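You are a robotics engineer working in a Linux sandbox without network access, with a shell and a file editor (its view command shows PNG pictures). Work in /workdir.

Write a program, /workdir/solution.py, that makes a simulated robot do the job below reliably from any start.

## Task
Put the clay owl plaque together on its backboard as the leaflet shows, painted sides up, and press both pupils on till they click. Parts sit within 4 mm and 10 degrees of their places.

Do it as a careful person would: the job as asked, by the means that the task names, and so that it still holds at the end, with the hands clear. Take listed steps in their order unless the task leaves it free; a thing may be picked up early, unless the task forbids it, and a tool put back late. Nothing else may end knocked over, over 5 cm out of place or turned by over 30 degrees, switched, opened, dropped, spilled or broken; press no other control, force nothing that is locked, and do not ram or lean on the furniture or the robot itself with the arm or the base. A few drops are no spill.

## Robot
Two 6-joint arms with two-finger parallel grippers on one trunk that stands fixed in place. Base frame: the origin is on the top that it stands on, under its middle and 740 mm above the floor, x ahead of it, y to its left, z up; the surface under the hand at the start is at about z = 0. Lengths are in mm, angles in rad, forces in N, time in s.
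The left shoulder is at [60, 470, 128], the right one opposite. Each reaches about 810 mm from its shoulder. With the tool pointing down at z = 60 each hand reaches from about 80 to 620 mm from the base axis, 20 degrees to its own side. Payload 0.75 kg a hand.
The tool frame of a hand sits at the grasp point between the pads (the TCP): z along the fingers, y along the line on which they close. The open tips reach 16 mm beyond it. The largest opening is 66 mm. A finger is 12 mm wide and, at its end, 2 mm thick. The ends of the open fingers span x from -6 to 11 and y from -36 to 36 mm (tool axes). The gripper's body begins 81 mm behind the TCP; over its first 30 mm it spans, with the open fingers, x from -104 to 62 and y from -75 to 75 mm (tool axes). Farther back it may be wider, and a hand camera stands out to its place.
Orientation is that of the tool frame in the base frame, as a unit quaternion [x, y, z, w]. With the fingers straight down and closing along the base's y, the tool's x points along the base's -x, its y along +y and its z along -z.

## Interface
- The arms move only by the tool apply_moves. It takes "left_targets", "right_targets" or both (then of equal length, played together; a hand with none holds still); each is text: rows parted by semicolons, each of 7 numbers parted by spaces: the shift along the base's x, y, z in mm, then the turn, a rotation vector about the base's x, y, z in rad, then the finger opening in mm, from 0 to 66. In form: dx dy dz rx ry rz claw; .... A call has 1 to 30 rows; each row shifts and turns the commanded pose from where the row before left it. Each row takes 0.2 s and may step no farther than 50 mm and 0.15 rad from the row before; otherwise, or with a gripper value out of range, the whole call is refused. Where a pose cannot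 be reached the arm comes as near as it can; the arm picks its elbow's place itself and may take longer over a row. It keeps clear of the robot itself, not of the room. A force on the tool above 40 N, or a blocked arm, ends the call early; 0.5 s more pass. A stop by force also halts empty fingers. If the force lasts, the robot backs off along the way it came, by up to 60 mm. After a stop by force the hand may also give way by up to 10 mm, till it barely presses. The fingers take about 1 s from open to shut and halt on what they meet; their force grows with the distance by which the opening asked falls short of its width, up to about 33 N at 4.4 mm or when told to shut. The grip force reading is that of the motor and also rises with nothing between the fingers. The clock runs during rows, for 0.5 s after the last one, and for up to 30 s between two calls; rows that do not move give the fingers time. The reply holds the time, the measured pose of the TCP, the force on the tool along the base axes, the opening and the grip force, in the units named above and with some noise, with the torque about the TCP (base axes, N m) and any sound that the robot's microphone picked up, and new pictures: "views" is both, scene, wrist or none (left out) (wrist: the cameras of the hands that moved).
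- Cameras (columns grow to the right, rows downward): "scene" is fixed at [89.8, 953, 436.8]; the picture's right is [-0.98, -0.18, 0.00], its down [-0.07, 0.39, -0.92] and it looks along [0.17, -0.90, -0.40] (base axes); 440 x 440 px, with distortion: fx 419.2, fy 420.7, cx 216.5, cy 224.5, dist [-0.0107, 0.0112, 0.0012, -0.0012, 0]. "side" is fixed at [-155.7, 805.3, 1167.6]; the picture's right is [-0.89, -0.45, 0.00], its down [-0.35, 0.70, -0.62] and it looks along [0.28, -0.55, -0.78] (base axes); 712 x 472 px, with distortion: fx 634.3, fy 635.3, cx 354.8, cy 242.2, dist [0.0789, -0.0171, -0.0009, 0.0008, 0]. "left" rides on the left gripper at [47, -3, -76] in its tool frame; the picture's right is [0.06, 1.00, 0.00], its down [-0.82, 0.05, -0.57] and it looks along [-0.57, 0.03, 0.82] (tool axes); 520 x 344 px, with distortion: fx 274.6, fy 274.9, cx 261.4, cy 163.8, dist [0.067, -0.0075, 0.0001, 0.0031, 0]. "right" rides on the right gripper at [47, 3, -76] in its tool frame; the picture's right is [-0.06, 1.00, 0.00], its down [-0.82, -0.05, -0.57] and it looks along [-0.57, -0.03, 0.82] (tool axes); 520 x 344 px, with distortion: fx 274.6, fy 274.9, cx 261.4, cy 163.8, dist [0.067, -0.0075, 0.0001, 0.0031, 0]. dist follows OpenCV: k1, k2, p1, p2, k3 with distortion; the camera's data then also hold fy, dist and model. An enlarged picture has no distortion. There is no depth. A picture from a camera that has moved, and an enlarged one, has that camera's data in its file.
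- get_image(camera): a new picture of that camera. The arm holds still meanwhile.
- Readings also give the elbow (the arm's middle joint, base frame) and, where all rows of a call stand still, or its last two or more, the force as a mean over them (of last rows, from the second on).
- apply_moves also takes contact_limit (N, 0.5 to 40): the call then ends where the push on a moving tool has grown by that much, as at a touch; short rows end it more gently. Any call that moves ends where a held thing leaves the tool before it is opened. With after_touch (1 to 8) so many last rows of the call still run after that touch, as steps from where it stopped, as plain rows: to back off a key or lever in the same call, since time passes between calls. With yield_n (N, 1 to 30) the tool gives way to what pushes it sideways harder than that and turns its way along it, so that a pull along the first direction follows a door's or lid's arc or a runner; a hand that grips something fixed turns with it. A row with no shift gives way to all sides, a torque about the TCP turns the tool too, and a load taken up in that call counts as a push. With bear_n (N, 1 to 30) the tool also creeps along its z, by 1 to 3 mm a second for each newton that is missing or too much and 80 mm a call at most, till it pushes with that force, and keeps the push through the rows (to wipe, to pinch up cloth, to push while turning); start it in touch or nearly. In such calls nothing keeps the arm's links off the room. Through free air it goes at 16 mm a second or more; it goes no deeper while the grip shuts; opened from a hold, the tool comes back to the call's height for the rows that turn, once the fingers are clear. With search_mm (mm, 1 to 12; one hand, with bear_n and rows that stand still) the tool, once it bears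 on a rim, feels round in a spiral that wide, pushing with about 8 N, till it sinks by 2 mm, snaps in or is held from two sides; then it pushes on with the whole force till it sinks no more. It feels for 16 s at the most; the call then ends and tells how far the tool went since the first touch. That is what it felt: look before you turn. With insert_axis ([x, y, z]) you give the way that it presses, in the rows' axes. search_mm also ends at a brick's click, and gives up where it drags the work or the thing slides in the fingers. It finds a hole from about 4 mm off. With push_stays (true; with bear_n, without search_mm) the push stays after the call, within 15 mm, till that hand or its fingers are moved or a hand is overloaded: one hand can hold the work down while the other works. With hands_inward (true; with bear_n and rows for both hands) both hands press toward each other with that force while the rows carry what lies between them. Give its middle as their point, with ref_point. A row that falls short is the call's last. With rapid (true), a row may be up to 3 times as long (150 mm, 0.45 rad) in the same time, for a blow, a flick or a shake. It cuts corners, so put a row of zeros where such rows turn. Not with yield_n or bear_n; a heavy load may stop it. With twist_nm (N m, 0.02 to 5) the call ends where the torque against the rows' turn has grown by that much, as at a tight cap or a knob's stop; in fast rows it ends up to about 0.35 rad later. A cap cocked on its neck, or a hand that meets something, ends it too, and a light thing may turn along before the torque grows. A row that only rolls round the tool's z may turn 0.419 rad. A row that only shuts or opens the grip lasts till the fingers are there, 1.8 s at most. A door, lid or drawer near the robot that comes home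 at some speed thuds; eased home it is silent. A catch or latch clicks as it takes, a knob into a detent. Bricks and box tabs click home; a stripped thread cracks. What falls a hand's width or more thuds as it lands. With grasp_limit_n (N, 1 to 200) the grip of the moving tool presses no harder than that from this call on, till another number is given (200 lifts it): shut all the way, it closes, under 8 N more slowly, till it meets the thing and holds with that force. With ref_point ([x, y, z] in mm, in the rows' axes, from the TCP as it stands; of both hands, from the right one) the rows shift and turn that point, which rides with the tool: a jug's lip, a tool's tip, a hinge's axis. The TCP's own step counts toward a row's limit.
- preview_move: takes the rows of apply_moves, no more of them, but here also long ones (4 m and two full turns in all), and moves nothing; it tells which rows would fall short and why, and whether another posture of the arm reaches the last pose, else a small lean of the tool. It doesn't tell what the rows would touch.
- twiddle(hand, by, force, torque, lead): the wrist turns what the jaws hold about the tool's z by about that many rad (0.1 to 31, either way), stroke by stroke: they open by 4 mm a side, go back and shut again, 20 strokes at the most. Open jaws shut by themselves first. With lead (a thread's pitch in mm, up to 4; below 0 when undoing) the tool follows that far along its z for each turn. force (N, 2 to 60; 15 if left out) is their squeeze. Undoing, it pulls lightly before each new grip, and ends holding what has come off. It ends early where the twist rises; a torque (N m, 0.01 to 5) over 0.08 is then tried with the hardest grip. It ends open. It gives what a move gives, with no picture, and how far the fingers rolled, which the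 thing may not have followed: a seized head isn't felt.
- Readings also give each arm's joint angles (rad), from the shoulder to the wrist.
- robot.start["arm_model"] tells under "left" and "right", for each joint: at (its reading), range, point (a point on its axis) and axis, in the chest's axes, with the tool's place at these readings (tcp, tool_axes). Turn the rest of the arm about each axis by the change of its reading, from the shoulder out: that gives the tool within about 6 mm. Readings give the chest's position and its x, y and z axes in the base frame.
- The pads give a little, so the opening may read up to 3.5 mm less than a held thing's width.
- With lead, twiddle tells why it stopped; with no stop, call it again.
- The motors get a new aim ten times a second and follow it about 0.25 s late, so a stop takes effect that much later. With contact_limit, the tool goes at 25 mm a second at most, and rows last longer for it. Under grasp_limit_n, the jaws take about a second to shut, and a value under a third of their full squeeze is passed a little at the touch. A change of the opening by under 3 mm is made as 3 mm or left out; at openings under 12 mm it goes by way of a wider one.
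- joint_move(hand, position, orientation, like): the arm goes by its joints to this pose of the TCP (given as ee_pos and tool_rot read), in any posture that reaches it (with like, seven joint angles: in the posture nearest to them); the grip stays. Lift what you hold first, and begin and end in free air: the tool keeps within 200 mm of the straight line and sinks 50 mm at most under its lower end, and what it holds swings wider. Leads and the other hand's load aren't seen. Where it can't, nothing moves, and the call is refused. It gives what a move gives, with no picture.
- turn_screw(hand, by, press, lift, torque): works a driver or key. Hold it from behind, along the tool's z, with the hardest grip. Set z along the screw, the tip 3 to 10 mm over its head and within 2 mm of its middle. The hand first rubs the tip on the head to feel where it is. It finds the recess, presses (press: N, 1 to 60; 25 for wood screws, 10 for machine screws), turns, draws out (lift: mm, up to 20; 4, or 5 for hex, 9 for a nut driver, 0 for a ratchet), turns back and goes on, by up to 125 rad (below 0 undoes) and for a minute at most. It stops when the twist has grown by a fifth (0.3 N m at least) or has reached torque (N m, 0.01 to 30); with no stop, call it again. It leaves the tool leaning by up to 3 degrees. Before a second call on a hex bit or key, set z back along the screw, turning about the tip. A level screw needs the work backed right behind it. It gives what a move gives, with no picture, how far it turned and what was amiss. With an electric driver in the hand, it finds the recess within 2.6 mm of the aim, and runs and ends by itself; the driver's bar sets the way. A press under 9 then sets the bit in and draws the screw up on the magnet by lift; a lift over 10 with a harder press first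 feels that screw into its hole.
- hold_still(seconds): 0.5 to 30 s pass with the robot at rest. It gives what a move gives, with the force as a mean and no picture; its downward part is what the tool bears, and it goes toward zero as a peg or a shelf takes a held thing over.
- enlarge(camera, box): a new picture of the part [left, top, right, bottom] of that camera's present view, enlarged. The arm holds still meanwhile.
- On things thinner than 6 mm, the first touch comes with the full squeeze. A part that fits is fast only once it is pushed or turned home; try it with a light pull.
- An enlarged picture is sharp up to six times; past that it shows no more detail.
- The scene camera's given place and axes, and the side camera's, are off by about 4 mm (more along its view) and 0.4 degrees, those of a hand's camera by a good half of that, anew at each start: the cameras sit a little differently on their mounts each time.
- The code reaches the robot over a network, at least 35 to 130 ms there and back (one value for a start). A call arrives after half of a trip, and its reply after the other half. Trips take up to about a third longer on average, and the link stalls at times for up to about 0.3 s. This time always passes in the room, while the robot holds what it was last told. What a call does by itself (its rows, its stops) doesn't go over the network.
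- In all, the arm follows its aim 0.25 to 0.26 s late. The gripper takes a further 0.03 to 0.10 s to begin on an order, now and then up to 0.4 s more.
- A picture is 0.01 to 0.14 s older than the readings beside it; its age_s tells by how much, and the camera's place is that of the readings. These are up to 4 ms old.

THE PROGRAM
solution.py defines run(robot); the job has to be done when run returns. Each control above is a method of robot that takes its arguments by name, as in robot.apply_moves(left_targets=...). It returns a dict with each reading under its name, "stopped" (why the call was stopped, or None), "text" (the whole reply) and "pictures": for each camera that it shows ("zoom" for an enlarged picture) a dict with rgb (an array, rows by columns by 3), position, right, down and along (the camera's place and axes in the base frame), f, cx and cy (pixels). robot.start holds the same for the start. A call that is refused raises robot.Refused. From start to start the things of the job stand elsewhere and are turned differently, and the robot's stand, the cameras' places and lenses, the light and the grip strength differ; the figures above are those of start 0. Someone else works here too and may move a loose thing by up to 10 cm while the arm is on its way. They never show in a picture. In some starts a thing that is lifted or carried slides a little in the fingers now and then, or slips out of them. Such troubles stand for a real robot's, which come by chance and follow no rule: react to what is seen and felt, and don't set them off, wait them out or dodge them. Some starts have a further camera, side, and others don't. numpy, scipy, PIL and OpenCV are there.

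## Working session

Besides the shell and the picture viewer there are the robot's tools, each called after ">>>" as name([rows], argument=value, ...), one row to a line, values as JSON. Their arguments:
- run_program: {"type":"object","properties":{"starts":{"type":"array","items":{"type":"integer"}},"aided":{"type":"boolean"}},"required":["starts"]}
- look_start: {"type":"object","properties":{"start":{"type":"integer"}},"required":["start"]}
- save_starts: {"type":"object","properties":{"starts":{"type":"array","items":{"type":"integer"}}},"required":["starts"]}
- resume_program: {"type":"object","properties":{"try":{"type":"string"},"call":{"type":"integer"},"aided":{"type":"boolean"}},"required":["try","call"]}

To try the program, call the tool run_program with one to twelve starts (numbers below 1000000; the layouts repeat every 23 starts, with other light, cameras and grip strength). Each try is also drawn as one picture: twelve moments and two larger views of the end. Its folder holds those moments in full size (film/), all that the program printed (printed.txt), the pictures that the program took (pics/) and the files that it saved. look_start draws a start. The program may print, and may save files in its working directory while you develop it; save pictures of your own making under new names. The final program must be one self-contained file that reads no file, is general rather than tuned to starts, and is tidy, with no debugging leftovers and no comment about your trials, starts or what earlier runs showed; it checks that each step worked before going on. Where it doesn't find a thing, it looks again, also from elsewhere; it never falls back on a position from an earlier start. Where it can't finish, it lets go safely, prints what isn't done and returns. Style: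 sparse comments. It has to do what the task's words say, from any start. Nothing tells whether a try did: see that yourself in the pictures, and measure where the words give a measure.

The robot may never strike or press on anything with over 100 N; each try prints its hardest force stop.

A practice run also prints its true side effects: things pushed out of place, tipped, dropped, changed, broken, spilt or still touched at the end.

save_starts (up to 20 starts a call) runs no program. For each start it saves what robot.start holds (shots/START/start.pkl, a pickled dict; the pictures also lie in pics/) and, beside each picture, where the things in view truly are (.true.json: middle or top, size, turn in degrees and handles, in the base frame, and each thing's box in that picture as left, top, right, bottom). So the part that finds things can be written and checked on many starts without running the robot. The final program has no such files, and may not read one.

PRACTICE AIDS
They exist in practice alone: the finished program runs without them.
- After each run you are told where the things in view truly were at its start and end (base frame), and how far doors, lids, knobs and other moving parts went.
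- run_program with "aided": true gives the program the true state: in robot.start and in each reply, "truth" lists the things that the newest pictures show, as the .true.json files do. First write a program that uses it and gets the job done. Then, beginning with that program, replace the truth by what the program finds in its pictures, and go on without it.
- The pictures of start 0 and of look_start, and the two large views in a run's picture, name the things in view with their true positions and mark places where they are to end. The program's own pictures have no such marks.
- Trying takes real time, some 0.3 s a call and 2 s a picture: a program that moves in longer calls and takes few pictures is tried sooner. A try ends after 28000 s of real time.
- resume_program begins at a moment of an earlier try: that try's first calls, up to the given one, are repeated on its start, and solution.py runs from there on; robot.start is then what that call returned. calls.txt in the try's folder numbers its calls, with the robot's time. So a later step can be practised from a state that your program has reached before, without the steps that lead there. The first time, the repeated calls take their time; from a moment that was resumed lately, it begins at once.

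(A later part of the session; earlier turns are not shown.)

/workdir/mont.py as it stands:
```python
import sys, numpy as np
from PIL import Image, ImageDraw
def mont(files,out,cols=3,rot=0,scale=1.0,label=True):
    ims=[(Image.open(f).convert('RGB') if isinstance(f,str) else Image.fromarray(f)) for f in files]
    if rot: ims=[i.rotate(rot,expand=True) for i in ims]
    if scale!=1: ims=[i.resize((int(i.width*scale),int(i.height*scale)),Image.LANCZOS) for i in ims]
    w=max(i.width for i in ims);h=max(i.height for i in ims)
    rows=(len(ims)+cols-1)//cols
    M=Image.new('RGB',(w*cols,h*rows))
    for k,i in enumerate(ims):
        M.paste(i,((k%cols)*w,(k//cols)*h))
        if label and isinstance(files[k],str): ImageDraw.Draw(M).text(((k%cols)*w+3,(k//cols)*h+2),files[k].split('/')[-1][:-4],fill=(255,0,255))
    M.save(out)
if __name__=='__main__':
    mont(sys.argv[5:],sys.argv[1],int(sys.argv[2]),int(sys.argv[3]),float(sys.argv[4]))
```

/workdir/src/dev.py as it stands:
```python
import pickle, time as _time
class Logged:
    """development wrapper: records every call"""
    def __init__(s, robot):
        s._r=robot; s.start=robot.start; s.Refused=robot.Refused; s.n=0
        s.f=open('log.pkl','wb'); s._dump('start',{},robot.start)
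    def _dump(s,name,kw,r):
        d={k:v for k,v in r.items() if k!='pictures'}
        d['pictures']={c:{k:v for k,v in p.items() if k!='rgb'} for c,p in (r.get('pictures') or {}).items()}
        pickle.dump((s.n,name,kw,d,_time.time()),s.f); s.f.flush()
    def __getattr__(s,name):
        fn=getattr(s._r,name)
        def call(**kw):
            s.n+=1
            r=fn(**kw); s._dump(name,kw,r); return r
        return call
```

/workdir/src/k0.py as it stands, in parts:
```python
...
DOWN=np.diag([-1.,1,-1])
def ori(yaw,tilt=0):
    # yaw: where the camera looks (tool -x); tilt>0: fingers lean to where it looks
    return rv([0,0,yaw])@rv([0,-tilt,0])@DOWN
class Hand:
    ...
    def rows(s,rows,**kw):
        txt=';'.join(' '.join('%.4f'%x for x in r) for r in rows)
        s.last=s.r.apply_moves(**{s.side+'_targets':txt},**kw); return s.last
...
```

View /workdir/tmp/a.png

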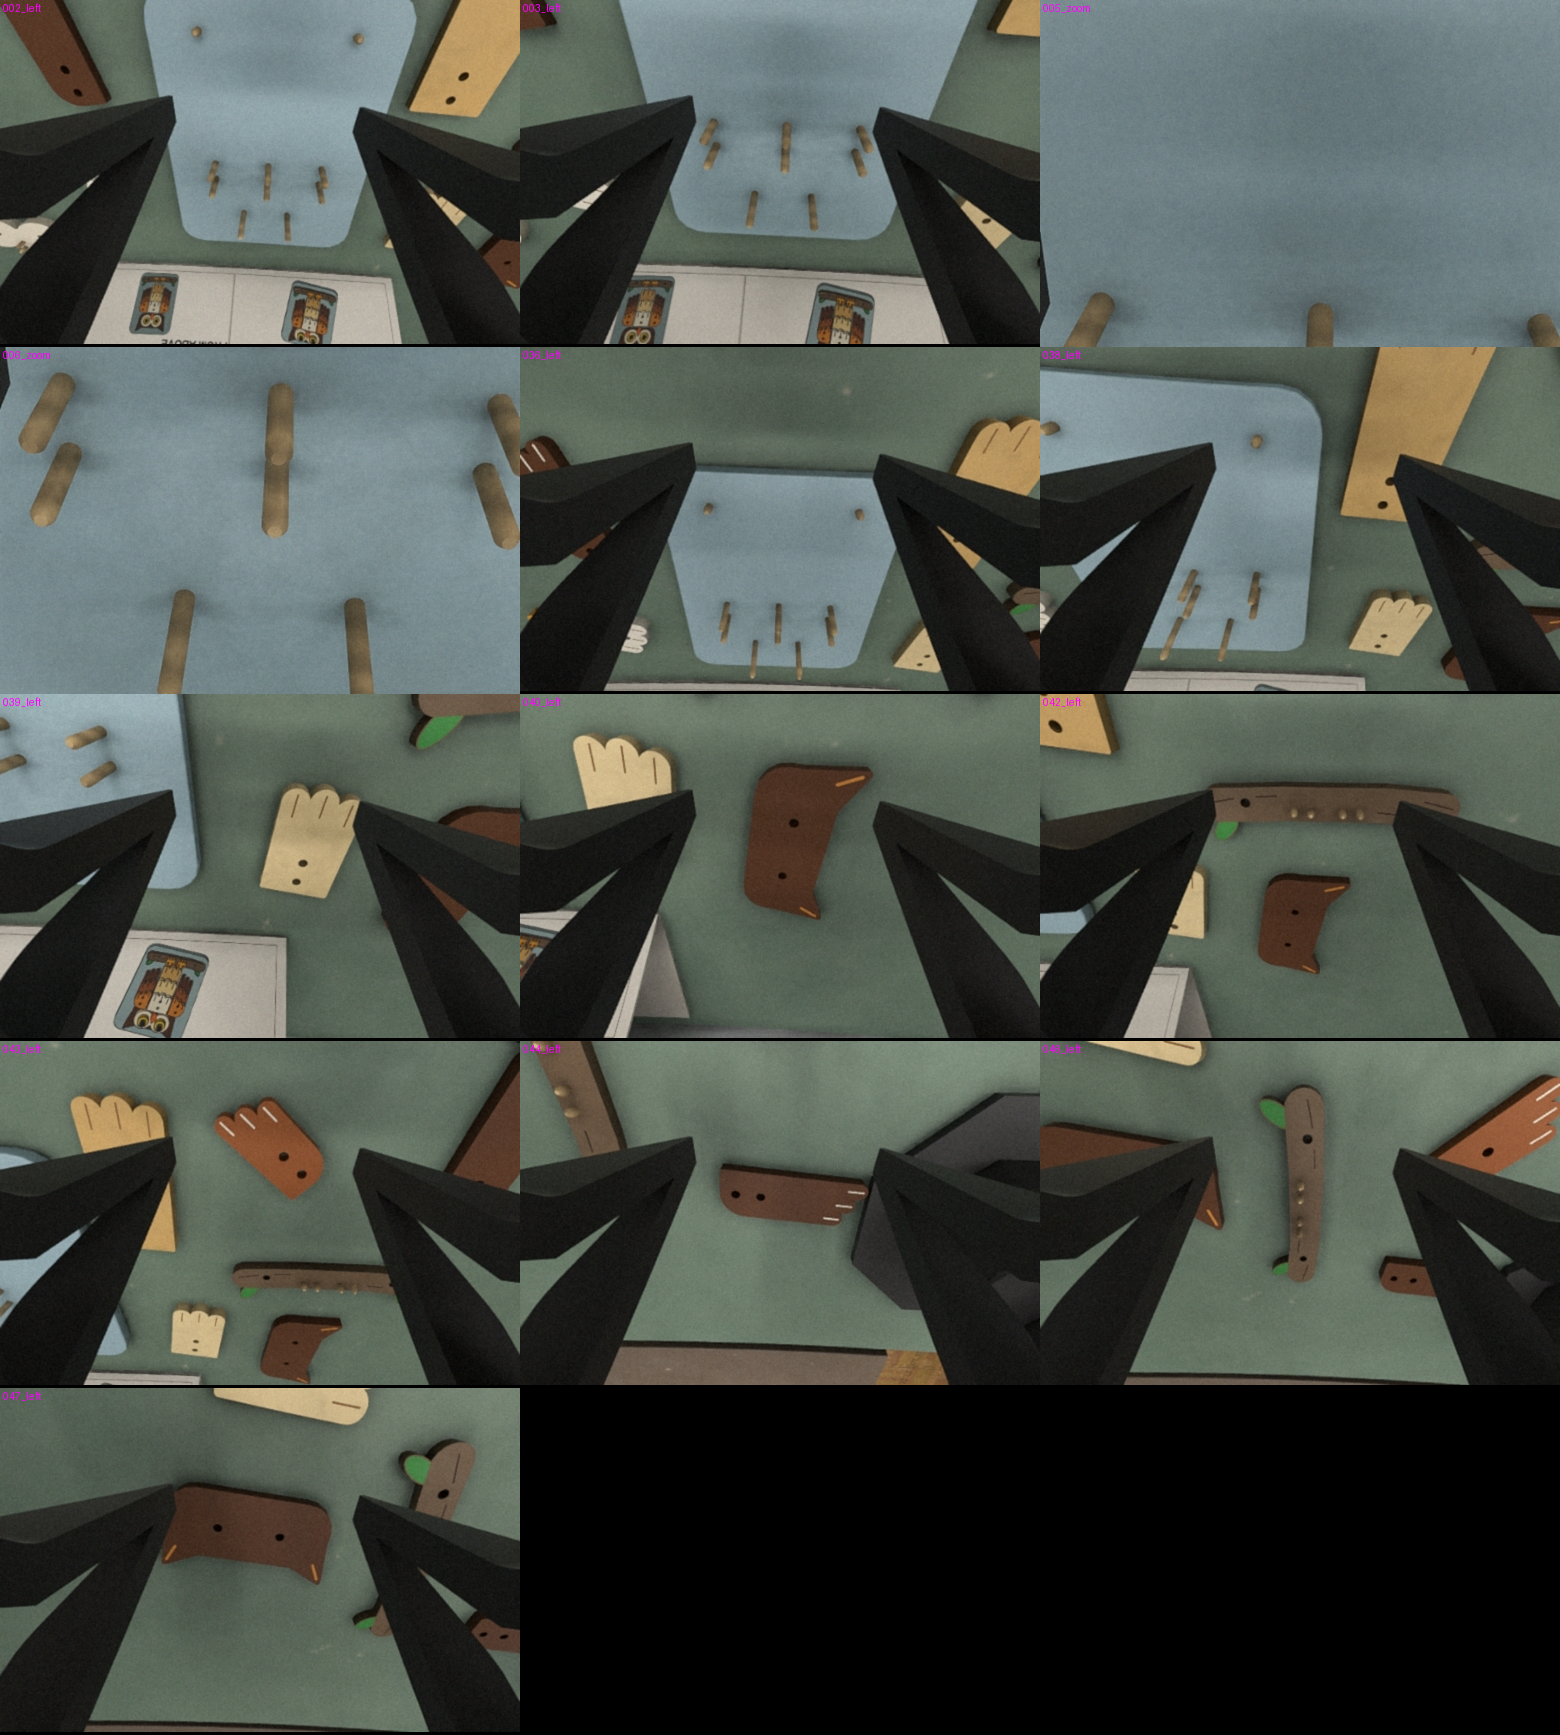

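View /workdir/tmp/b.png

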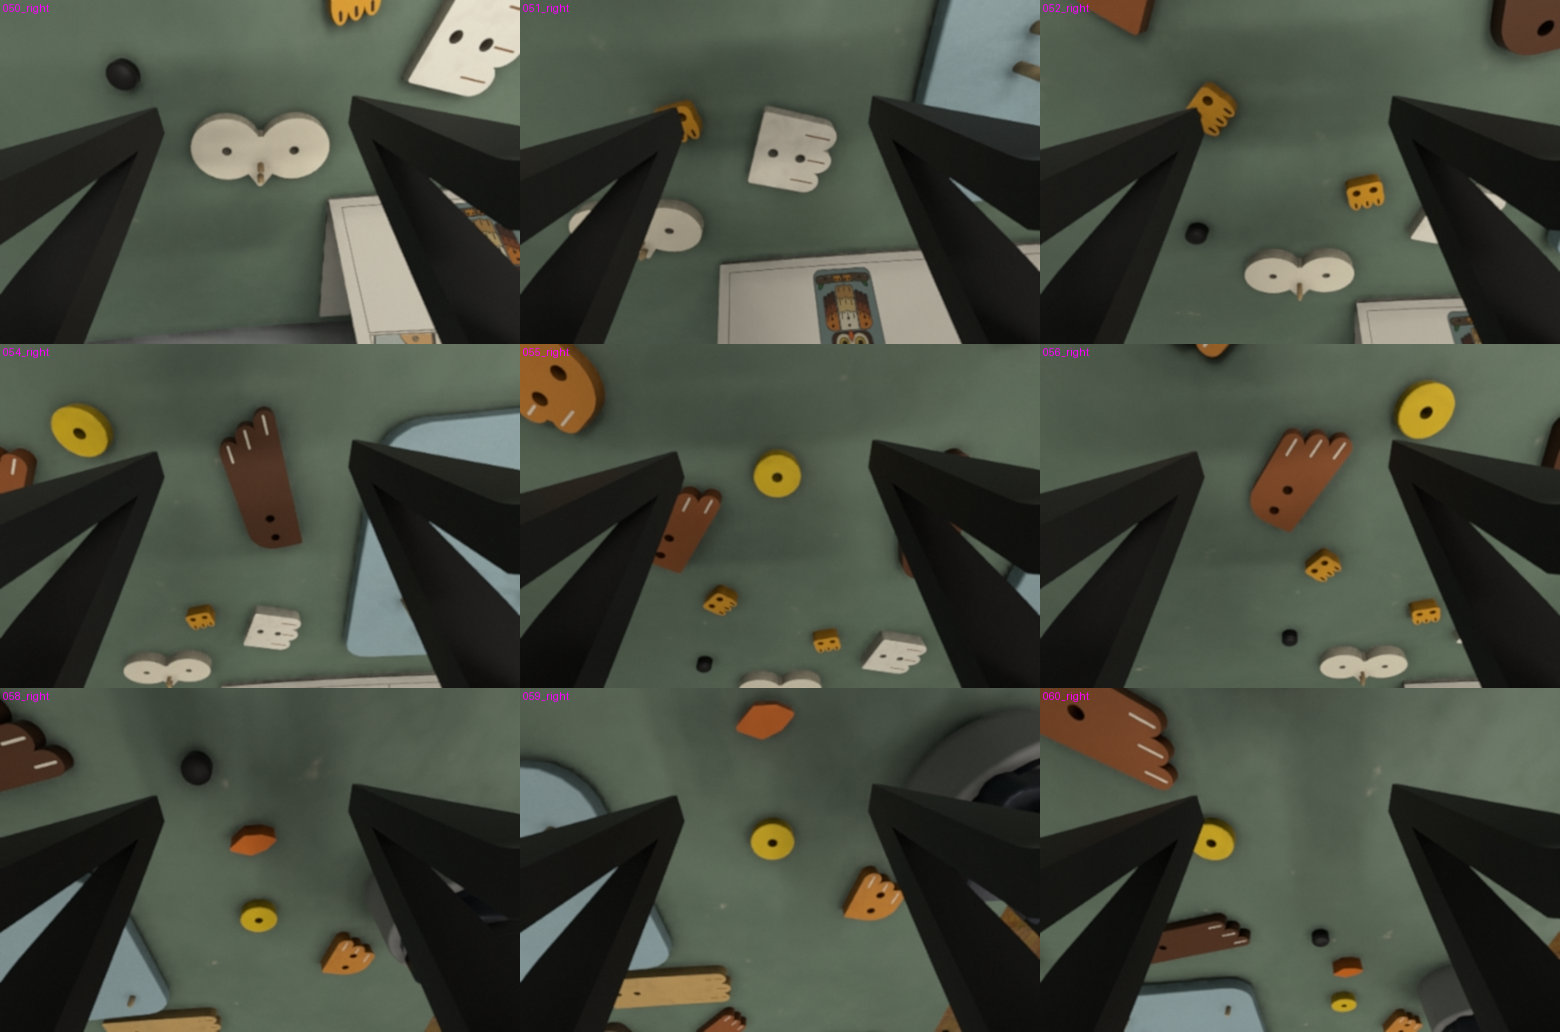

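```bash
cd /workdir; cat > src/kin.py <<'EOF'
import numpy as np
from scipy.spatial.transform import Rotation as Rot
UPPER, BEND, FORE, WRIST = 305.9, 0.1974, 300.0, 199.7
def rv(v): return Rot.from_rotvec(v).as_matrix()
def lg(R): return Rot.from_matrix(R).as_rotvec()
def rz(a):
    c,s=np.cos(a),np.sin(a); return np.array([[c,-s,0],[s,c,0],[0,0,1.]])
def ry(a):
    c,s=np.cos(a),np.sin(a); return np.array([[c,0,s],[0,1.,0],[-s,0,c]])
SH={'left':np.array([60,470,128.]),'right':np.array([60,-470,128.])}
def fk(side,q):
    A=rz(q[0]); F=A@ry(q[1]+q[2]); R=F@rz(q[3])@ry(q[4])@rz(q[5])
    return SH[side]+UPPER*(A@ry(q[1]+BEND))[:,2]+FORE*F[:,2]+WRIST*R[:,2],R
def ik(side,p,R):
    w=p-WRIST*R[:,2]-SH[side]; d=np.linalg.norm(w); az=np.arctan2(w[1],w[0])
    lean=np.arctan2(np.hypot(w[0],w[1]),w[2])
    a=lean-np.arccos(np.clip((UPPER**2+d*d-FORE**2)/(2*UPPER*d),-1,1))
    b=lean+np.arccos(np.clip((FORE**2+d*d-UPPER**2)/(2*FORE*d),-1,1))
    M=(rz(az)@ry(b)).T@R
    return np.array([az,a-BEND,b-a+BEND,np.arctan2(M[1,2],M[0,2]),np.arccos(np.clip(M[2,2],-1,1)),np.arctan2(M[2,1],-M[2,0])])
def jac(side,q):
    p,R=fk(side,q);J=np.zeros((6,6))
    for j in range(6):
        e=np.zeros(6);e[j]=1e-5;p2,R2=fk(side,q+e);J[:3,j]=(p2-p)/1e-5;J[3:,j]=lg(R2@R.T)/1e-5
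    return J
def qread(side,r):
    q=np.array(r[side+'_joint angles'])[[0,1,3,4,5,6]]
    return q*(np.array([-1,1,1,-1,1,-1]) if side=='left' else 1)
def pread(side,r): return np.array(r[side+'_ee_pos'],float),Rot.from_quat(r[side+'_tool_rot']).as_matrix()
def loadlog(d):
    import pickle
    out=[]
    with open(d+'/log.pkl','rb') as f:
        while True:
            try: out.append(pickle.load(f))
            except Exception: break
    return out
EOF
cat > an1.py <<'EOF'
import sys; sys.path.insert(0,'src')
from kin import *
np.set_printoptions(suppress=True,linewidth=200,precision=1)
L=loadlog(sys.argv[1])
cmd={s:pread(s,L[0][3]) for s in SH}
prev={s:ik(s,*cmd[s]) for s in SH}
for n,name,kw,r,t in L[1:]:
    if name!='apply_moves': continue
    for s in SH:
        if s+'_targets' in kw:
            p,R=cmd[s]
            for row in kw[s+'_targets'].split(';'):
                v=np.array(row.split(),float);p=p+v[:3];R=rv(v[3:6])@R
            cmd[s]=p,R
            qc=ik(s,p,R);qm=qread(s,r);qi=ik(s,*pread(s,r))
            J=jac(s,qm);J[:3]/=1000
            tau=J.T@np.r_[r[s+'_contact_force'],r[s+'_ft_torque']]
            print(n,s[0],'dq',(qc-prev[s])*1e3,'e',(qm-qc)*1e3,'tau',np.array2string(tau,precision=2),'fk',fk(s,qm)[0]-pread(s,r)[0])
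            prev[s]=qc
EOF
python3 an1.py runs/005_start0
```

```text
1 r dq [-464.1 -639.7  785.2    0.2 -156.5 -464. ] e [  0.   16.2 -26.4   3.2  17.2  -3. ] tau [ 0.13 -0.42 -3.96  0.03 -2.08  0.03] fk [ 0.2  0.1 -0.3]
2 l dq [-162.    15.6  181.    -0.7 -211.  -164.2] e [  1.3 -15.7   3.6   1.9  -1.5   4.4] tau [-0.13 -2.32 -2.53 -0.13 -0.64 -0.  ] fk [ 0.6 -0.  -0.6]
3 l dq [ 121.8  158.3 -127.4   -0.   -30.9  121.8] e [ -3.5 -21.9  29.    1.9  -7.6   1.6] tau [-0.22  1.66  5.75 -0.    4.35  0.01] fk [ 0.2 -0.3 -0.4]
6 l dq [ 1.6  2.3 -4.  -0.   1.7  1.6] e [ -5.1 -24.2  31.9   1.9  -9.2   0. ] tau [-0.13  1.72  5.36 -0.04  3.98 -0.02] fk [ 0.1 -0.4 -0.2]
7 l dq [ 1.6  2.3 -4.  -0.   1.7  1.6] e [ -5.7 -21.6  29.9   1.9 -10.9   0.4] tau [-0.3   2.24  6.18 -0.09  4.32 -0.02] fk [-0.3 -0.8 -0.4]
8 l dq [ 1.6  2.3 -4.  -0.   1.7  1.6] e [ -3.3 -21.9  28.9   1.9 -12.6   1.8] tau [-0.42  2.19  6.39 -0.11  4.33 -0.01] fk [ 0.3 -0.3 -0.4]
9 l dq [-1.6 -2.3  4.   0.  -1.7 -1.6] e [ -1.7 -17.6  22.9   1.9 -10.9   3.4] tau [0.15 1.93 5.44 0.14 3.63 0.06] fk [ 0.3 -0.4 -0.5]
10 l dq [-1.6 -2.3  4.   0.  -1.7 -1.6] e [ -0.1 -15.2  17.9   1.9  -9.2   5. ] tau [-0.05  2.04  5.27  0.03  3.41  0.02] fk [ 0.3 -0.5 -0.4]
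11 l dq [-1.6 -2.3  4.   0.  -1.7 -1.6] e [  1.5 -12.9  15.    1.9  -7.6   4.6] tau [ 0.14 -1.32 -0.81  0.13  0.03  0.04] fk [ 0.2 -0.3 -0.6]
12 l dq [ 1.1 -3.3  5.7 -0.  -2.4  1.1] e [ 0.4 -9.6  9.3  1.9 -5.2  3.5] tau [-0.07 -2.07 -2.83 -0.   -1.26  0.03] fk [ 0.3 -0.3 -0.5]
13 l dq [ 1.1 -3.3  5.7 -0.  -2.4  1.1] e [-0.7 -6.3  9.6  1.9 -3.8  2.4] tau [ 0.93 -2.29 -4.16  0.38 -2.24 -0.01] fk [ 0.   0.1 -0.6]
14 l dq [ 1.1 -3.3  5.6 -0.  -2.3  1.1] e [-1.8 -3.  11.   1.9 -5.5  1.3] tau [ 0.27 -2.45 -4.33  0.14 -2.28 -0.01] fk [-0.1  0.2 -0.8]
15 l dq [-1.1  3.3 -5.6  0.   2.3 -1.1] e [-0.7 -6.3 16.6  1.9 -7.8  2.4] tau [-0.38  0.14  0.95 -0.14  0.76 -0.03] fk [-0.1  0.1 -0.7]
16 l dq [-1.1  3.3 -5.7  0.   2.4 -1.1] e [  0.4  -9.6  22.3   1.9 -10.2   3.5] tau [0.25 1.68 3.17 0.14 1.81 0.02] fk [-0.1  0.1 -0.7]
17 l dq [-1.1  3.3 -5.7  0.   2.4 -1.1] e [  1.5 -12.9  24.    1.9 -12.6   4.6] tau [0.31 2.39 5.82 0.15 3.6  0.06] fk [ 0.2 -0.3 -0.1]
18 l dq [ 0.  -0.5 -2.5 -0.   3.   0. ] e [  1.5 -12.4  23.5   1.9 -11.6   4.6] tau [0.46 2.61 6.07 0.24 3.73 0.04] fk [ 0.1  0.2 -0.4]
19 l dq [ 0.  -0.5 -2.5 -0.   3.   0. ] e [  1.5 -11.9  24.    1.9 -13.6   4.6] tau [0.07 3.05 6.02 0.11 3.48 0.08] fk [ 0.5 -0.3  0.1]
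20 l dq [ 0.  -0.5 -2.5 -0.   3.   0. ] e [  1.5 -10.4  26.5   1.9 -14.6   4.6] tau [0.45 3.16 5.78 0.21 3.19 0.04] fk [ 0.3 -0.  -0.6]
21 l dq [ 0.   0.5  2.5  0.  -3.  -0. ] e [  1.5 -10.9  22.    1.9  -9.6   4.6] tau [0.07 2.91 5.75 0.03 3.4  0.03] fk [ 0.5 -0.2 -0.2]
22 l dq [ 0.   0.5  2.5  0.  -3.  -0. ] e [  1.5 -11.4  19.5   1.9  -6.6   4.6] tau [0.4  0.66 1.59 0.2  1.22 0.04] fk [ 0.5 -0.2 -0.4]
23 l dq [ 0.   0.5  2.5  0.  -3.  -0. ] e [  1.5 -11.9  17.    1.9  -7.6   4.6] tau [ 0.51 -0.63 -0.15  0.27  0.4   0.04] fk [ 0.7 -0.  -0.5]
24 l dq [0. 0. 0. 0. 0. 0.] e [  1.5 -11.9  17.    1.9  -7.6   4.6] tau [ 0.1  -1.15 -0.54  0.12  0.32  0.08] fk [ 0.7  0.1 -0.4]
25 l dq [0. 0. 0. 0. 0. 0.] e [  1.5 -11.9  17.    1.9  -7.6   4.6] tau [ 0.68 -0.63 -0.16  0.31  0.43  0.03] fk [ 0.7  0.1 -0.3]
26 l dq [ 15.9  23.7 -40.8  -0.   17.1  15.9] e [ -4.4 -19.6  28.7   1.9 -13.7   1.7] tau [-0.26  2.2   6.13 -0.04  4.09 -0.01] fk [-0.2 -0.2 -1. ]
27 l dq [-15.9 -23.7  40.8   0.  -17.1 -15.9] e [ 3.5  4.1  8.   1.9 -5.6  6.6] tau [ 0.19 -1.66 -4.4   0.12 -2.8   0.03] fk [ 0.5 -0.1 -0.4]
28 l dq [ 11.3 -32.5  55.4  -0.  -22.9  11.3] e [-4.8 19.5  8.6  1.9 -3.7  0.3] tau [-0.42 -1.01 -5.9  -0.13 -4.28 -0.02] fk [-0.1 -0.1 -0.7]
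29 l dq [-11.3  32.5 -55.4   0.   22.9 -11.3] e [  3.5 -12.9  33.    1.9 -15.6   6.6] tau [0.08 2.62 5.48 0.08 3.19 0.03] fk [ 0.7  0.4 -1.2]
30 l dq [  0.   -4.6 -25.7  -0.   30.3   0. ] e [  1.5  -8.3  30.6   1.9 -16.8   6.6] tau [0.41 3.53 5.74 0.21 2.97 0.02] fk [ 0.2 -0.6 -0.6]
31 l dq [  0.    4.6  25.7   0.  -30.3  -0. ] e [  1.5 -12.9  12.    1.9  -5.6   4.6] tau [ 0.33 -2.57 -3.34  0.2  -1.38  0.03] fk [-0.1  0.1 -1. ]
32 l dq [-282.6 -249.6  371.     0.  -121.4 -282.6] e [-1.9 14.6  4.   4.9  0.8 -0.8] tau [ 0.16 -0.47 -5.5   0.02 -3.61  0.05] fk [-0.1 -0.3 -0.4]
33 l dq [ 223.1 -157.2  299.5   -0.  -142.4  223.1] e [-2.   7.8  2.5  2.9  3.2  0.1] tau [-0.55 -0.1  -4.79 -0.2  -2.93  0.03] fk [ 0.7 -0.5 -0.2]
34 l dq [ 354.8  148.5 -216.8   -0.    68.3  354.8] e [  1.2 -18.7  17.3  -5.1  -5.1   6.3] tau [-0.51  1.47  5.42 -0.14  2.92  0.  ] fk [ 0.4 -0.3 -0. ]
35 l dq [ 324.6 -170.1  210.7   -0.   -40.6  324.6] e [  4.6  11.4   0.6 -12.    5.5  13.7] tau [ 0.26 -0.14 -4.57  0.24 -2.75  0.02] fk [ 0.  -0.4 -0.3]
36 l dq [ -85.9 -298.1  360.7    0.   -62.6  -85.9] e [ 11.4  -2.5 -11.1 -10.   21.1  18.6] tau [ 0.17 -0.35 -4.59  0.15 -2.4   0.04] fk [ 0.3 -0.1  0.1]
37 l dq [-449.5 -207.5  230.1    0.   -22.6 -449.5] e [  5.9 -18.  -11.2  -3.1  25.7   8.1] tau [ 0.38 -0.16 -3.65  0.2  -1.99 -0.01] fk [ 0.3 -0.2  0.2]
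38 l dq [  395.   -103.9    78.8     0.     25.2 -1174.7] e [-23.  -10.1 -20.   20.9  30.5 -22.3] tau [-0.38 -0.51 -3.55 -0.24 -2.44  0.02] fk [ 0.5 -0.3  0.3]
39 l dq [ -74.6  530.5 -564.8   -0.    34.4  -74.6] e [ -7.4 -15.5   1.8  20.9  19.1 -13.6] tau [0.36 1.   4.84 0.12 2.41 0.01] fk [ 0.3 -0.1 -0.1]
40 l dq [ 136.7  327.  -471.3    0.   144.3  136.8] e [ -8.1 -12.5   7.1  18.9   8.8  -9.4] tau [-0.74  1.93  5.8  -0.28  3.24  0.02] fk [ 0.3 -0.3 -0.2]
41 l dq [ 141.1 -748.1  604.7   -0.1  143.2 1710.7] e [  9.8   7.6 -23.6 -12.   15.6   4.9] tau [-0.42 -0.17 -3.9  -0.42 -2.7  -0.05] fk [0.3 0.2 0.2]
42 r dq [ 222.8  745.3 -566.     0.1 -179.2  222.8] e [ -3.7 -15.1  17.7   5.1  -0.6  -7.8] tau [-0.06  1.51  5.71  0.09  3.48 -0.01] fk [-0.1  0.2 -1. ]
43 r dq [ 278.7   88.  -108.3    0.1   20.3  278.6] e [ -1.4 -14.1  17.9   0.   -4.9  -5.4] tau [-0.73  1.81  5.91 -0.24  3.49 -0.03] fk [-0.6  0.5 -0.7]
44 r dq [ -97.7 -368.7  556.6   -0.  -187.9  -97.7] e [ 3.3  8.7 -2.7  0.  10.   1.3] tau [ 0.4  -0.08 -4.48  0.24 -2.62  0.04] fk [0.6 0.  0.3]
45 r dq [ 428.6   61.4 -120.6    0.2   59.1  428.5] e [  2.7 -19.8  14.9  -5.1   0.9   2.7] tau [-0.3   0.76  3.76 -0.01  1.92  0.  ] fk [-0.6  0.8 -0.5]
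46 r dq [ -71.9 -316.4  427.3   -0.  -110.8  -71.9] e [ 7.5 -3.3 -6.4 -7.1 17.7  9.6] tau [ 0.71 -0.3  -4.38  0.46 -2.33  0.02] fk [0.6 0.4 0. ]
47 r dq [-277.  -140.6  137.4   -0.1    3.2 -276.9] e [  3.6 -12.8  -7.8  -3.   18.5   2.6] tau [ 0.48 -0.33 -4.19  0.27 -2.85  0.  ] fk [0.3 0.7 0.3]
48 r dq [ 600.8  425.5 -447.5   -0.4   21.8 -968.6] e [-10.3 -19.2   8.7  16.4  11.7  -9.8] tau [-0.45  1.2   4.94 -0.05  2.4   0.12] fk [0.2 0.5 0. ]
49 r dq [  27.8  194.5 -321.5    0.   127.1   27.7] e [ -8.  -16.7  11.2  16.4   8.7 -13.5] tau [-0.02  1.36  5.16  0.02  2.84 -0.  ] fk [ 0.1  0.1 -0.4]
50 r dq [-397.3 -698.4  835.7   -0.1 -137.5 -397.2] e [-10.7  -4.3 -18.5  16.5  29.2 -19.3] tau [ 0.19 -0.52 -4.31  0.08 -2.89 -0.01] fk [0.5 0.2 0.5]
```

```bash
cd /workdir; cat > src/cam0.py <<'EOF'
import numpy as np, json, cv2
class Cam:
    def __init__(s,d,rgb=None):
        s.p=np.array(d['position'],float); R=np.array([d['right'],d['down'],d['along']],float).T
        u,_,v=np.linalg.svd(R); s.R=u@v
        s.f=np.array([d['f'],d.get('fy',d['f'])]); s.c=np.array([d['cx'],d['cy']]); s.k=np.array(d.get('dist',[0]*5),float); s.rgb=rgb
    def pix(s,X):
        x,y=X[...,0]/X[...,2],X[...,1]/X[...,2]; r=x*x+y*y; k=s.k
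        g=1+r*(k[0]+r*k[1])
        return np.stack([x*g+2*k[2]*x*y+k[3]*(r+2*x*x),y*g+k[2]*(r+2*y*y)+2*k[3]*x*y],-1)*s.f+s.c
    def proj(s,X): return s.pix((np.asarray(X,float)-s.p)@s.R)
    def ray(s,uv):
        uv=np.asarray(uv,float); n=(uv-s.c)/s.f; d=np.concatenate([n,np.ones_like(n[...,:1])],-1)
        for _ in range(8): d[...,:2]-=(s.pix(d)-uv)/s.f*0.9
        return d@s.R.T
    def hit(s,uv,z=0):
        d=s.ray(uv); return s.p+d*((z-s.p[2])/d[...,2:])
    def rect(s,x0,x1,y0,y1,z,res):
        X,Y=np.meshgrid(np.arange(x0,x1,1/res),np.arange(y1,y0,-1/res))
        uv=s.proj(np.stack([X,Y,np.full_like(X,z)],-1)).astype('f4')
        return cv2.remap(s.rgb,uv[...,0],uv[...,1],cv2.INTER_CUBIC)
def load(f):
    f=f[:-4] if f.endswith('.png') else f
    return Cam(json.load(open(f+'.json')),cv2.imread(f+'.png')[...,::-1].copy())
def tri(obs):
    A=np.zeros((3,3));b=np.zeros(3)
    for c,uv in obs:
        d=c.ray(uv);d/=np.linalg.norm(d);M=np.eye(3)-np.outer(d,d);A+=M;b+=M@c.p
    return np.linalg.solve(A,b)
EOF
python3 - <<'EOF'
import sys; sys.path.insert(0,'src')
from cam0 import *
np.set_printoptions(suppress=True,precision=1)
z=load('runs/003_start0/pics/001_zoom'); sc=load('shots/0/pics/000_scene'); sd=load('shots/0/pics/000_side')
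print('BL',z.hit([344,472]),'back',z.hit([207,412]))
print('TR',tri([(z,[405,24]),(sc,[74,104])]))
print('BR',sc.hit([139,190]), 'BL',sc.hit([54,261]))
print('mast base',sd.hit([458,290],25))
# rectified side views
ims=[]
for s in range(12):
    c=load(f'shots/{s}/pics/000_side'); im=c.rect(-150,900,-700,700,0,0.35); 
    for x in range(-100,900,100): cv2.line(im,(int((x+150)*.35),0),(int((x+150)*.35),490),(255,255,255) if x else (255,0,0),1)
    for y in range(-600,700,100): cv2.line(im,(0,int((700-y)*.35)),(400,int((700-y)*.35)),(255,255,255) if y else (255,0,0),1)
    ims.append((im*0.6+0.4*c.rect(-150,900,-700,700,0,0.35)).astype('u1'))
from mont import mont
mont(ims,'tmp/a.png',4)
mont([f'shots/{s}/pics/000_scene.png' for s in range(12)],'tmp/b.png',4,scale=0.9)
EOF
```

```text
BL [578.4 227.3   0. ] back [766.9 228.9   0. ]
TR [ 716.  -176.6  273.9]
BR [ 566.9 -251.3    0. ] BL [583.3 230.2   0. ]
mast base [-6.3 15.3 25. ]
```

View /workdir/tmp/a.png

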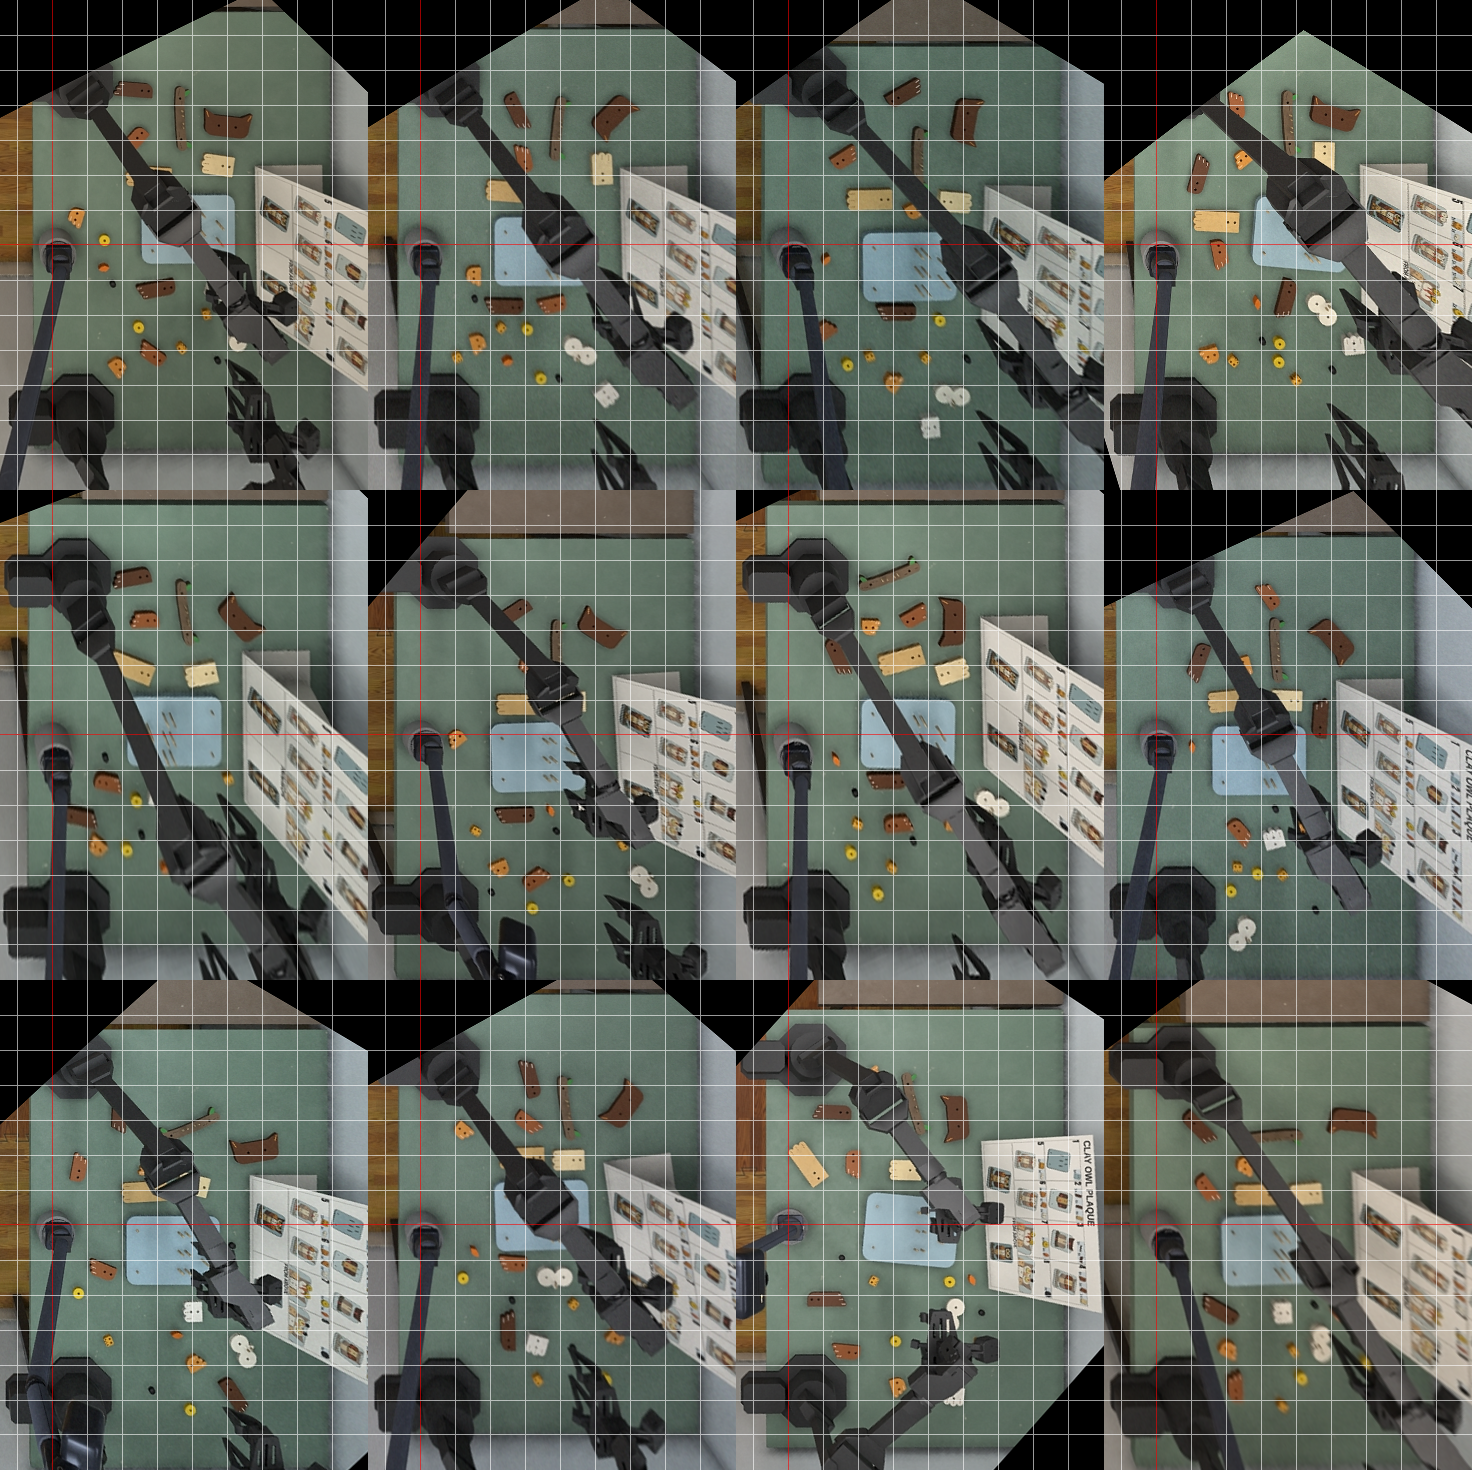

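View /workdir/tmp/b.png

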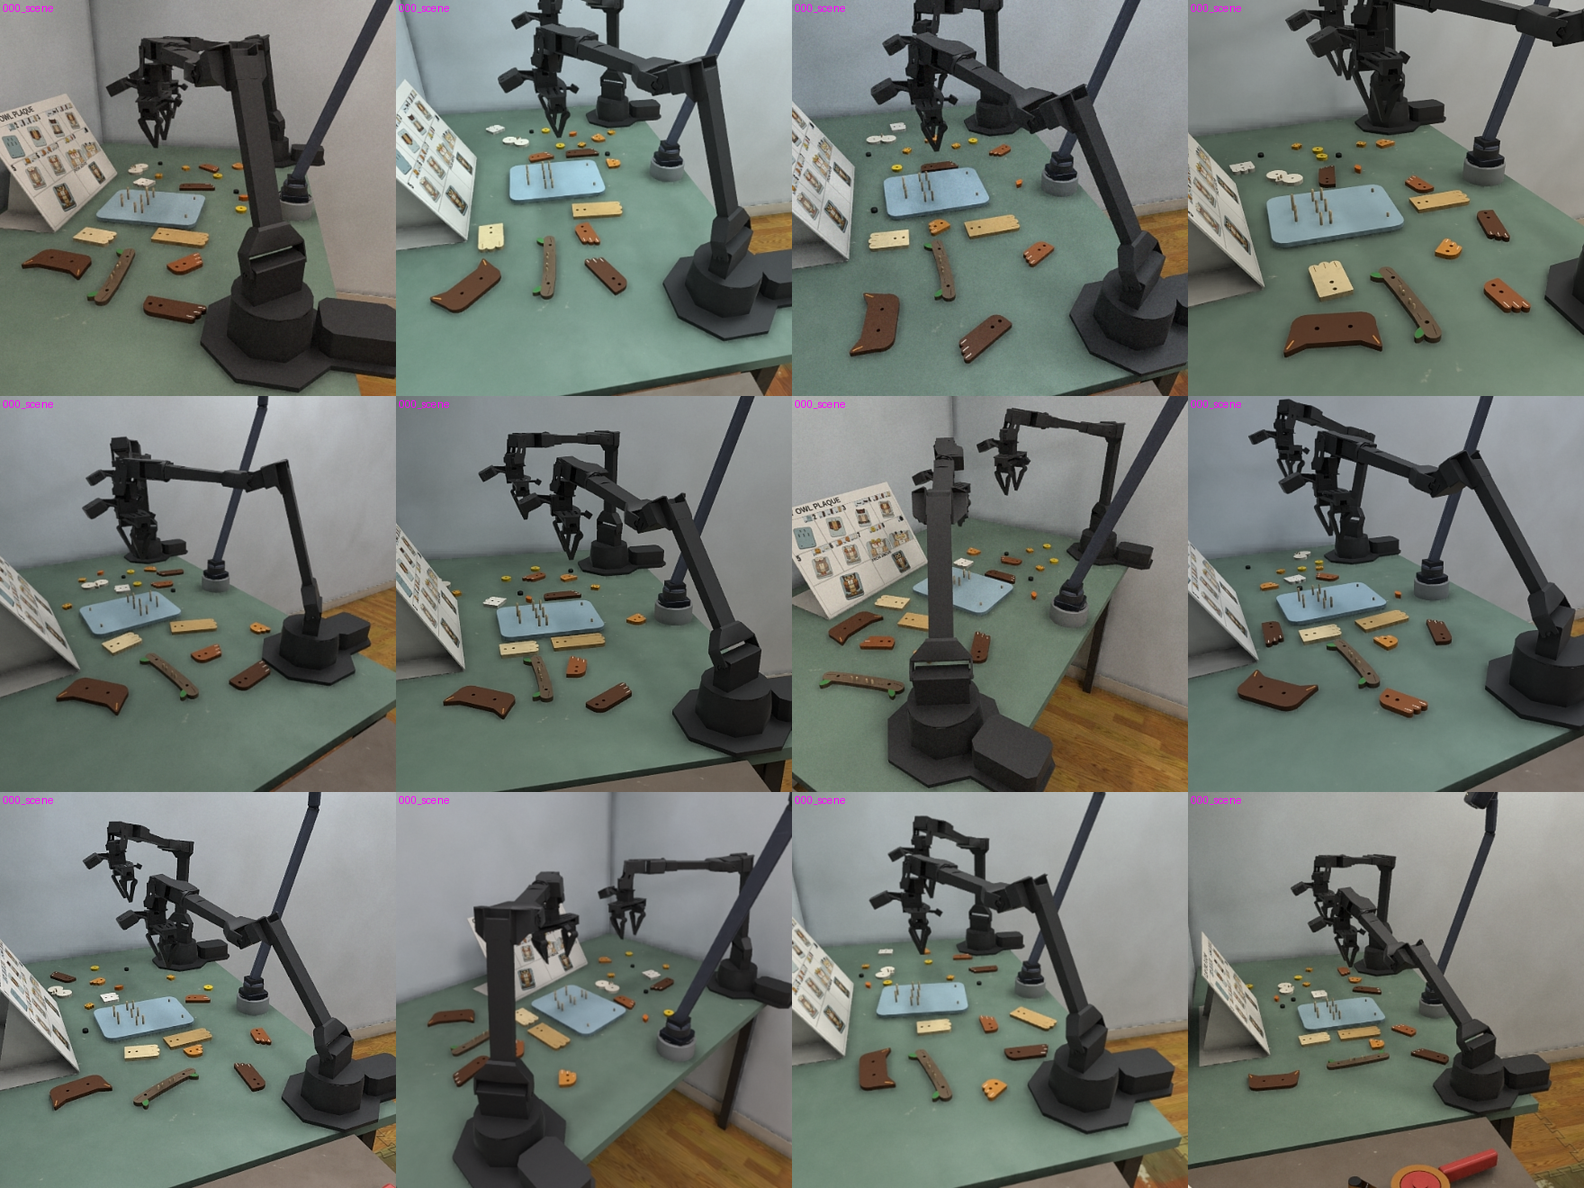

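```bash
cd /workdir; cat > src/t.py <<'EOF'
import time,os
CAMP={'left':np.array([47,-3,-76.]),'right':np.array([47,3,-76.])}
LIM=np.array([[-3.0,3.0],[-1.7,1.2],[0.55,3.0],[-3,3],[0.15,2.12],[-2.98,2.98]])
BODY=np.array([[x,y,z] for x in(-135,62) for y in(-75,75) for z in(-81,-180)]+[[0,36,16],[0,-36,16]],float)
def ok(side,p,R):
    q=ik(side,p,R)
    if np.any(q<LIM[:,0]) or np.any(q>LIM[:,1]): return False
    P=p+BODY@R.T
    if P[:,2].min()<65 or P[:,1].min()<-570: return False
    if np.any((P[:,0]>550+0.5*P[:,2])&(abs(P[:,1])<300)): return False
    if np.hypot(p[0],p[1])<170 or np.hypot(*(p-SH[side])[:2])<200: return False
    return True
def jgo(H,p,R,**kw):
    a=ik(H.side,H.cp,H.cR);b=ik(H.side,p,R)
    n=int(np.ceil(max(np.abs(b-a).max()/0.1,np.linalg.norm(p-H.cp)/30,1)))
    rows=[];z0=H.cp[2]
    for i in range(1,n+1):
        x,X=fk(H.side,a+(b-a)*i/n); x[2]=max(x[2],min(z0,p[2]))
        if i==n: x,X=p,R
        d=x-H.cp;w=lg(X@H.cR.T);m=int(max(1,np.ceil(np.linalg.norm(d)/48),np.ceil(np.linalg.norm(w)/.148)))
        rows+=[[*(d/m),*(w/m),H.g]]*m;H.cp,H.cR=x,X
    while len(rows)>30: H.rows(rows[:30]);rows=rows[30:]
    return H.rows(rows,**kw)
def run(robot):
    robot=Logged(robot)
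    H={s:Hand(robot,s) for s in SH}
    for h in H.values(): h.cR=DOWN
    def zoomon(cam,d,X,half):
        c=Cam(d);uv=c.proj(X);w=half*c.f[0]/((X-c.p)@c.R[:,2]);h,wd=d['rgb'].shape[:2];hh=w*h/wd
        u=np.clip(uv[0],w,wd-w);v=np.clip(uv[1],hh,h-hh)
        return robot.enlarge(camera=cam,box=[int(u-w),int(v-hh),int(u+w),int(v+hh)])
    jgo(H['right'],np.array([300,-400,200.]),ori(0))
    for yaw in (0,1.57):
        jgo(H['left'],np.array([300,300,150.]),ori(yaw))
        zoomon('scene',robot.start['pictures']['scene'],np.array([310,300,240.]),170)
    T=[(t['name'],np.array(t['centre'][:2]+[10.]),max(t['size'][:2])) for t in robot.start['truth']]
    T+=[('foot',np.array([362,-265,10.]),40),('foot',np.array([445,-178,10.]),40),('pupil',np.array([465,-330,10.]),30),('pupil',np.array([160,-115,10.]),30)]
    T+=[('pegs',np.array([400,52,25.]),130),('pegs2',np.array([272,52,15.]),130)]
    for side in('left','right'):
        h=H[side]
        if side=='right': jgo(H['left'],np.array([300,400,200.]),ori(0))
        mine=[t for t in T if (t[1][1]>40)==(side=='left')]
        for yaw in np.radians([-135,-45,45,135] if side=='left' else [-135,-45,45,135]):
            for name,X,size in sorted(mine,key=lambda t:t[1][1]):
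                for tilt in(-0.3,-0.15,0,0.2):
                    R=ori(yaw,tilt);D=200 if size<140 else 250
                    p=X-D*(R@np.array([-.45,0,.893]))-R@CAMP[side]
                    if ok(side,p,R): break
                else: continue
                r=jgo(h,p,R,views='wrist')
                print(robot.n,side,name,X,round(np.degrees(yaw)),tilt,r['stopped'])
                if size<200: zoomon(side,r['pictures'][side],X,size*.75+25)
EOF
sed -i "s/'%.4f'%x/'%.6f'%x/" src/k0.py
cat src/dev.py src/k0.py src/kin.py src/cam0.py src/t.py > solution.py
```

```text
(no output)
```

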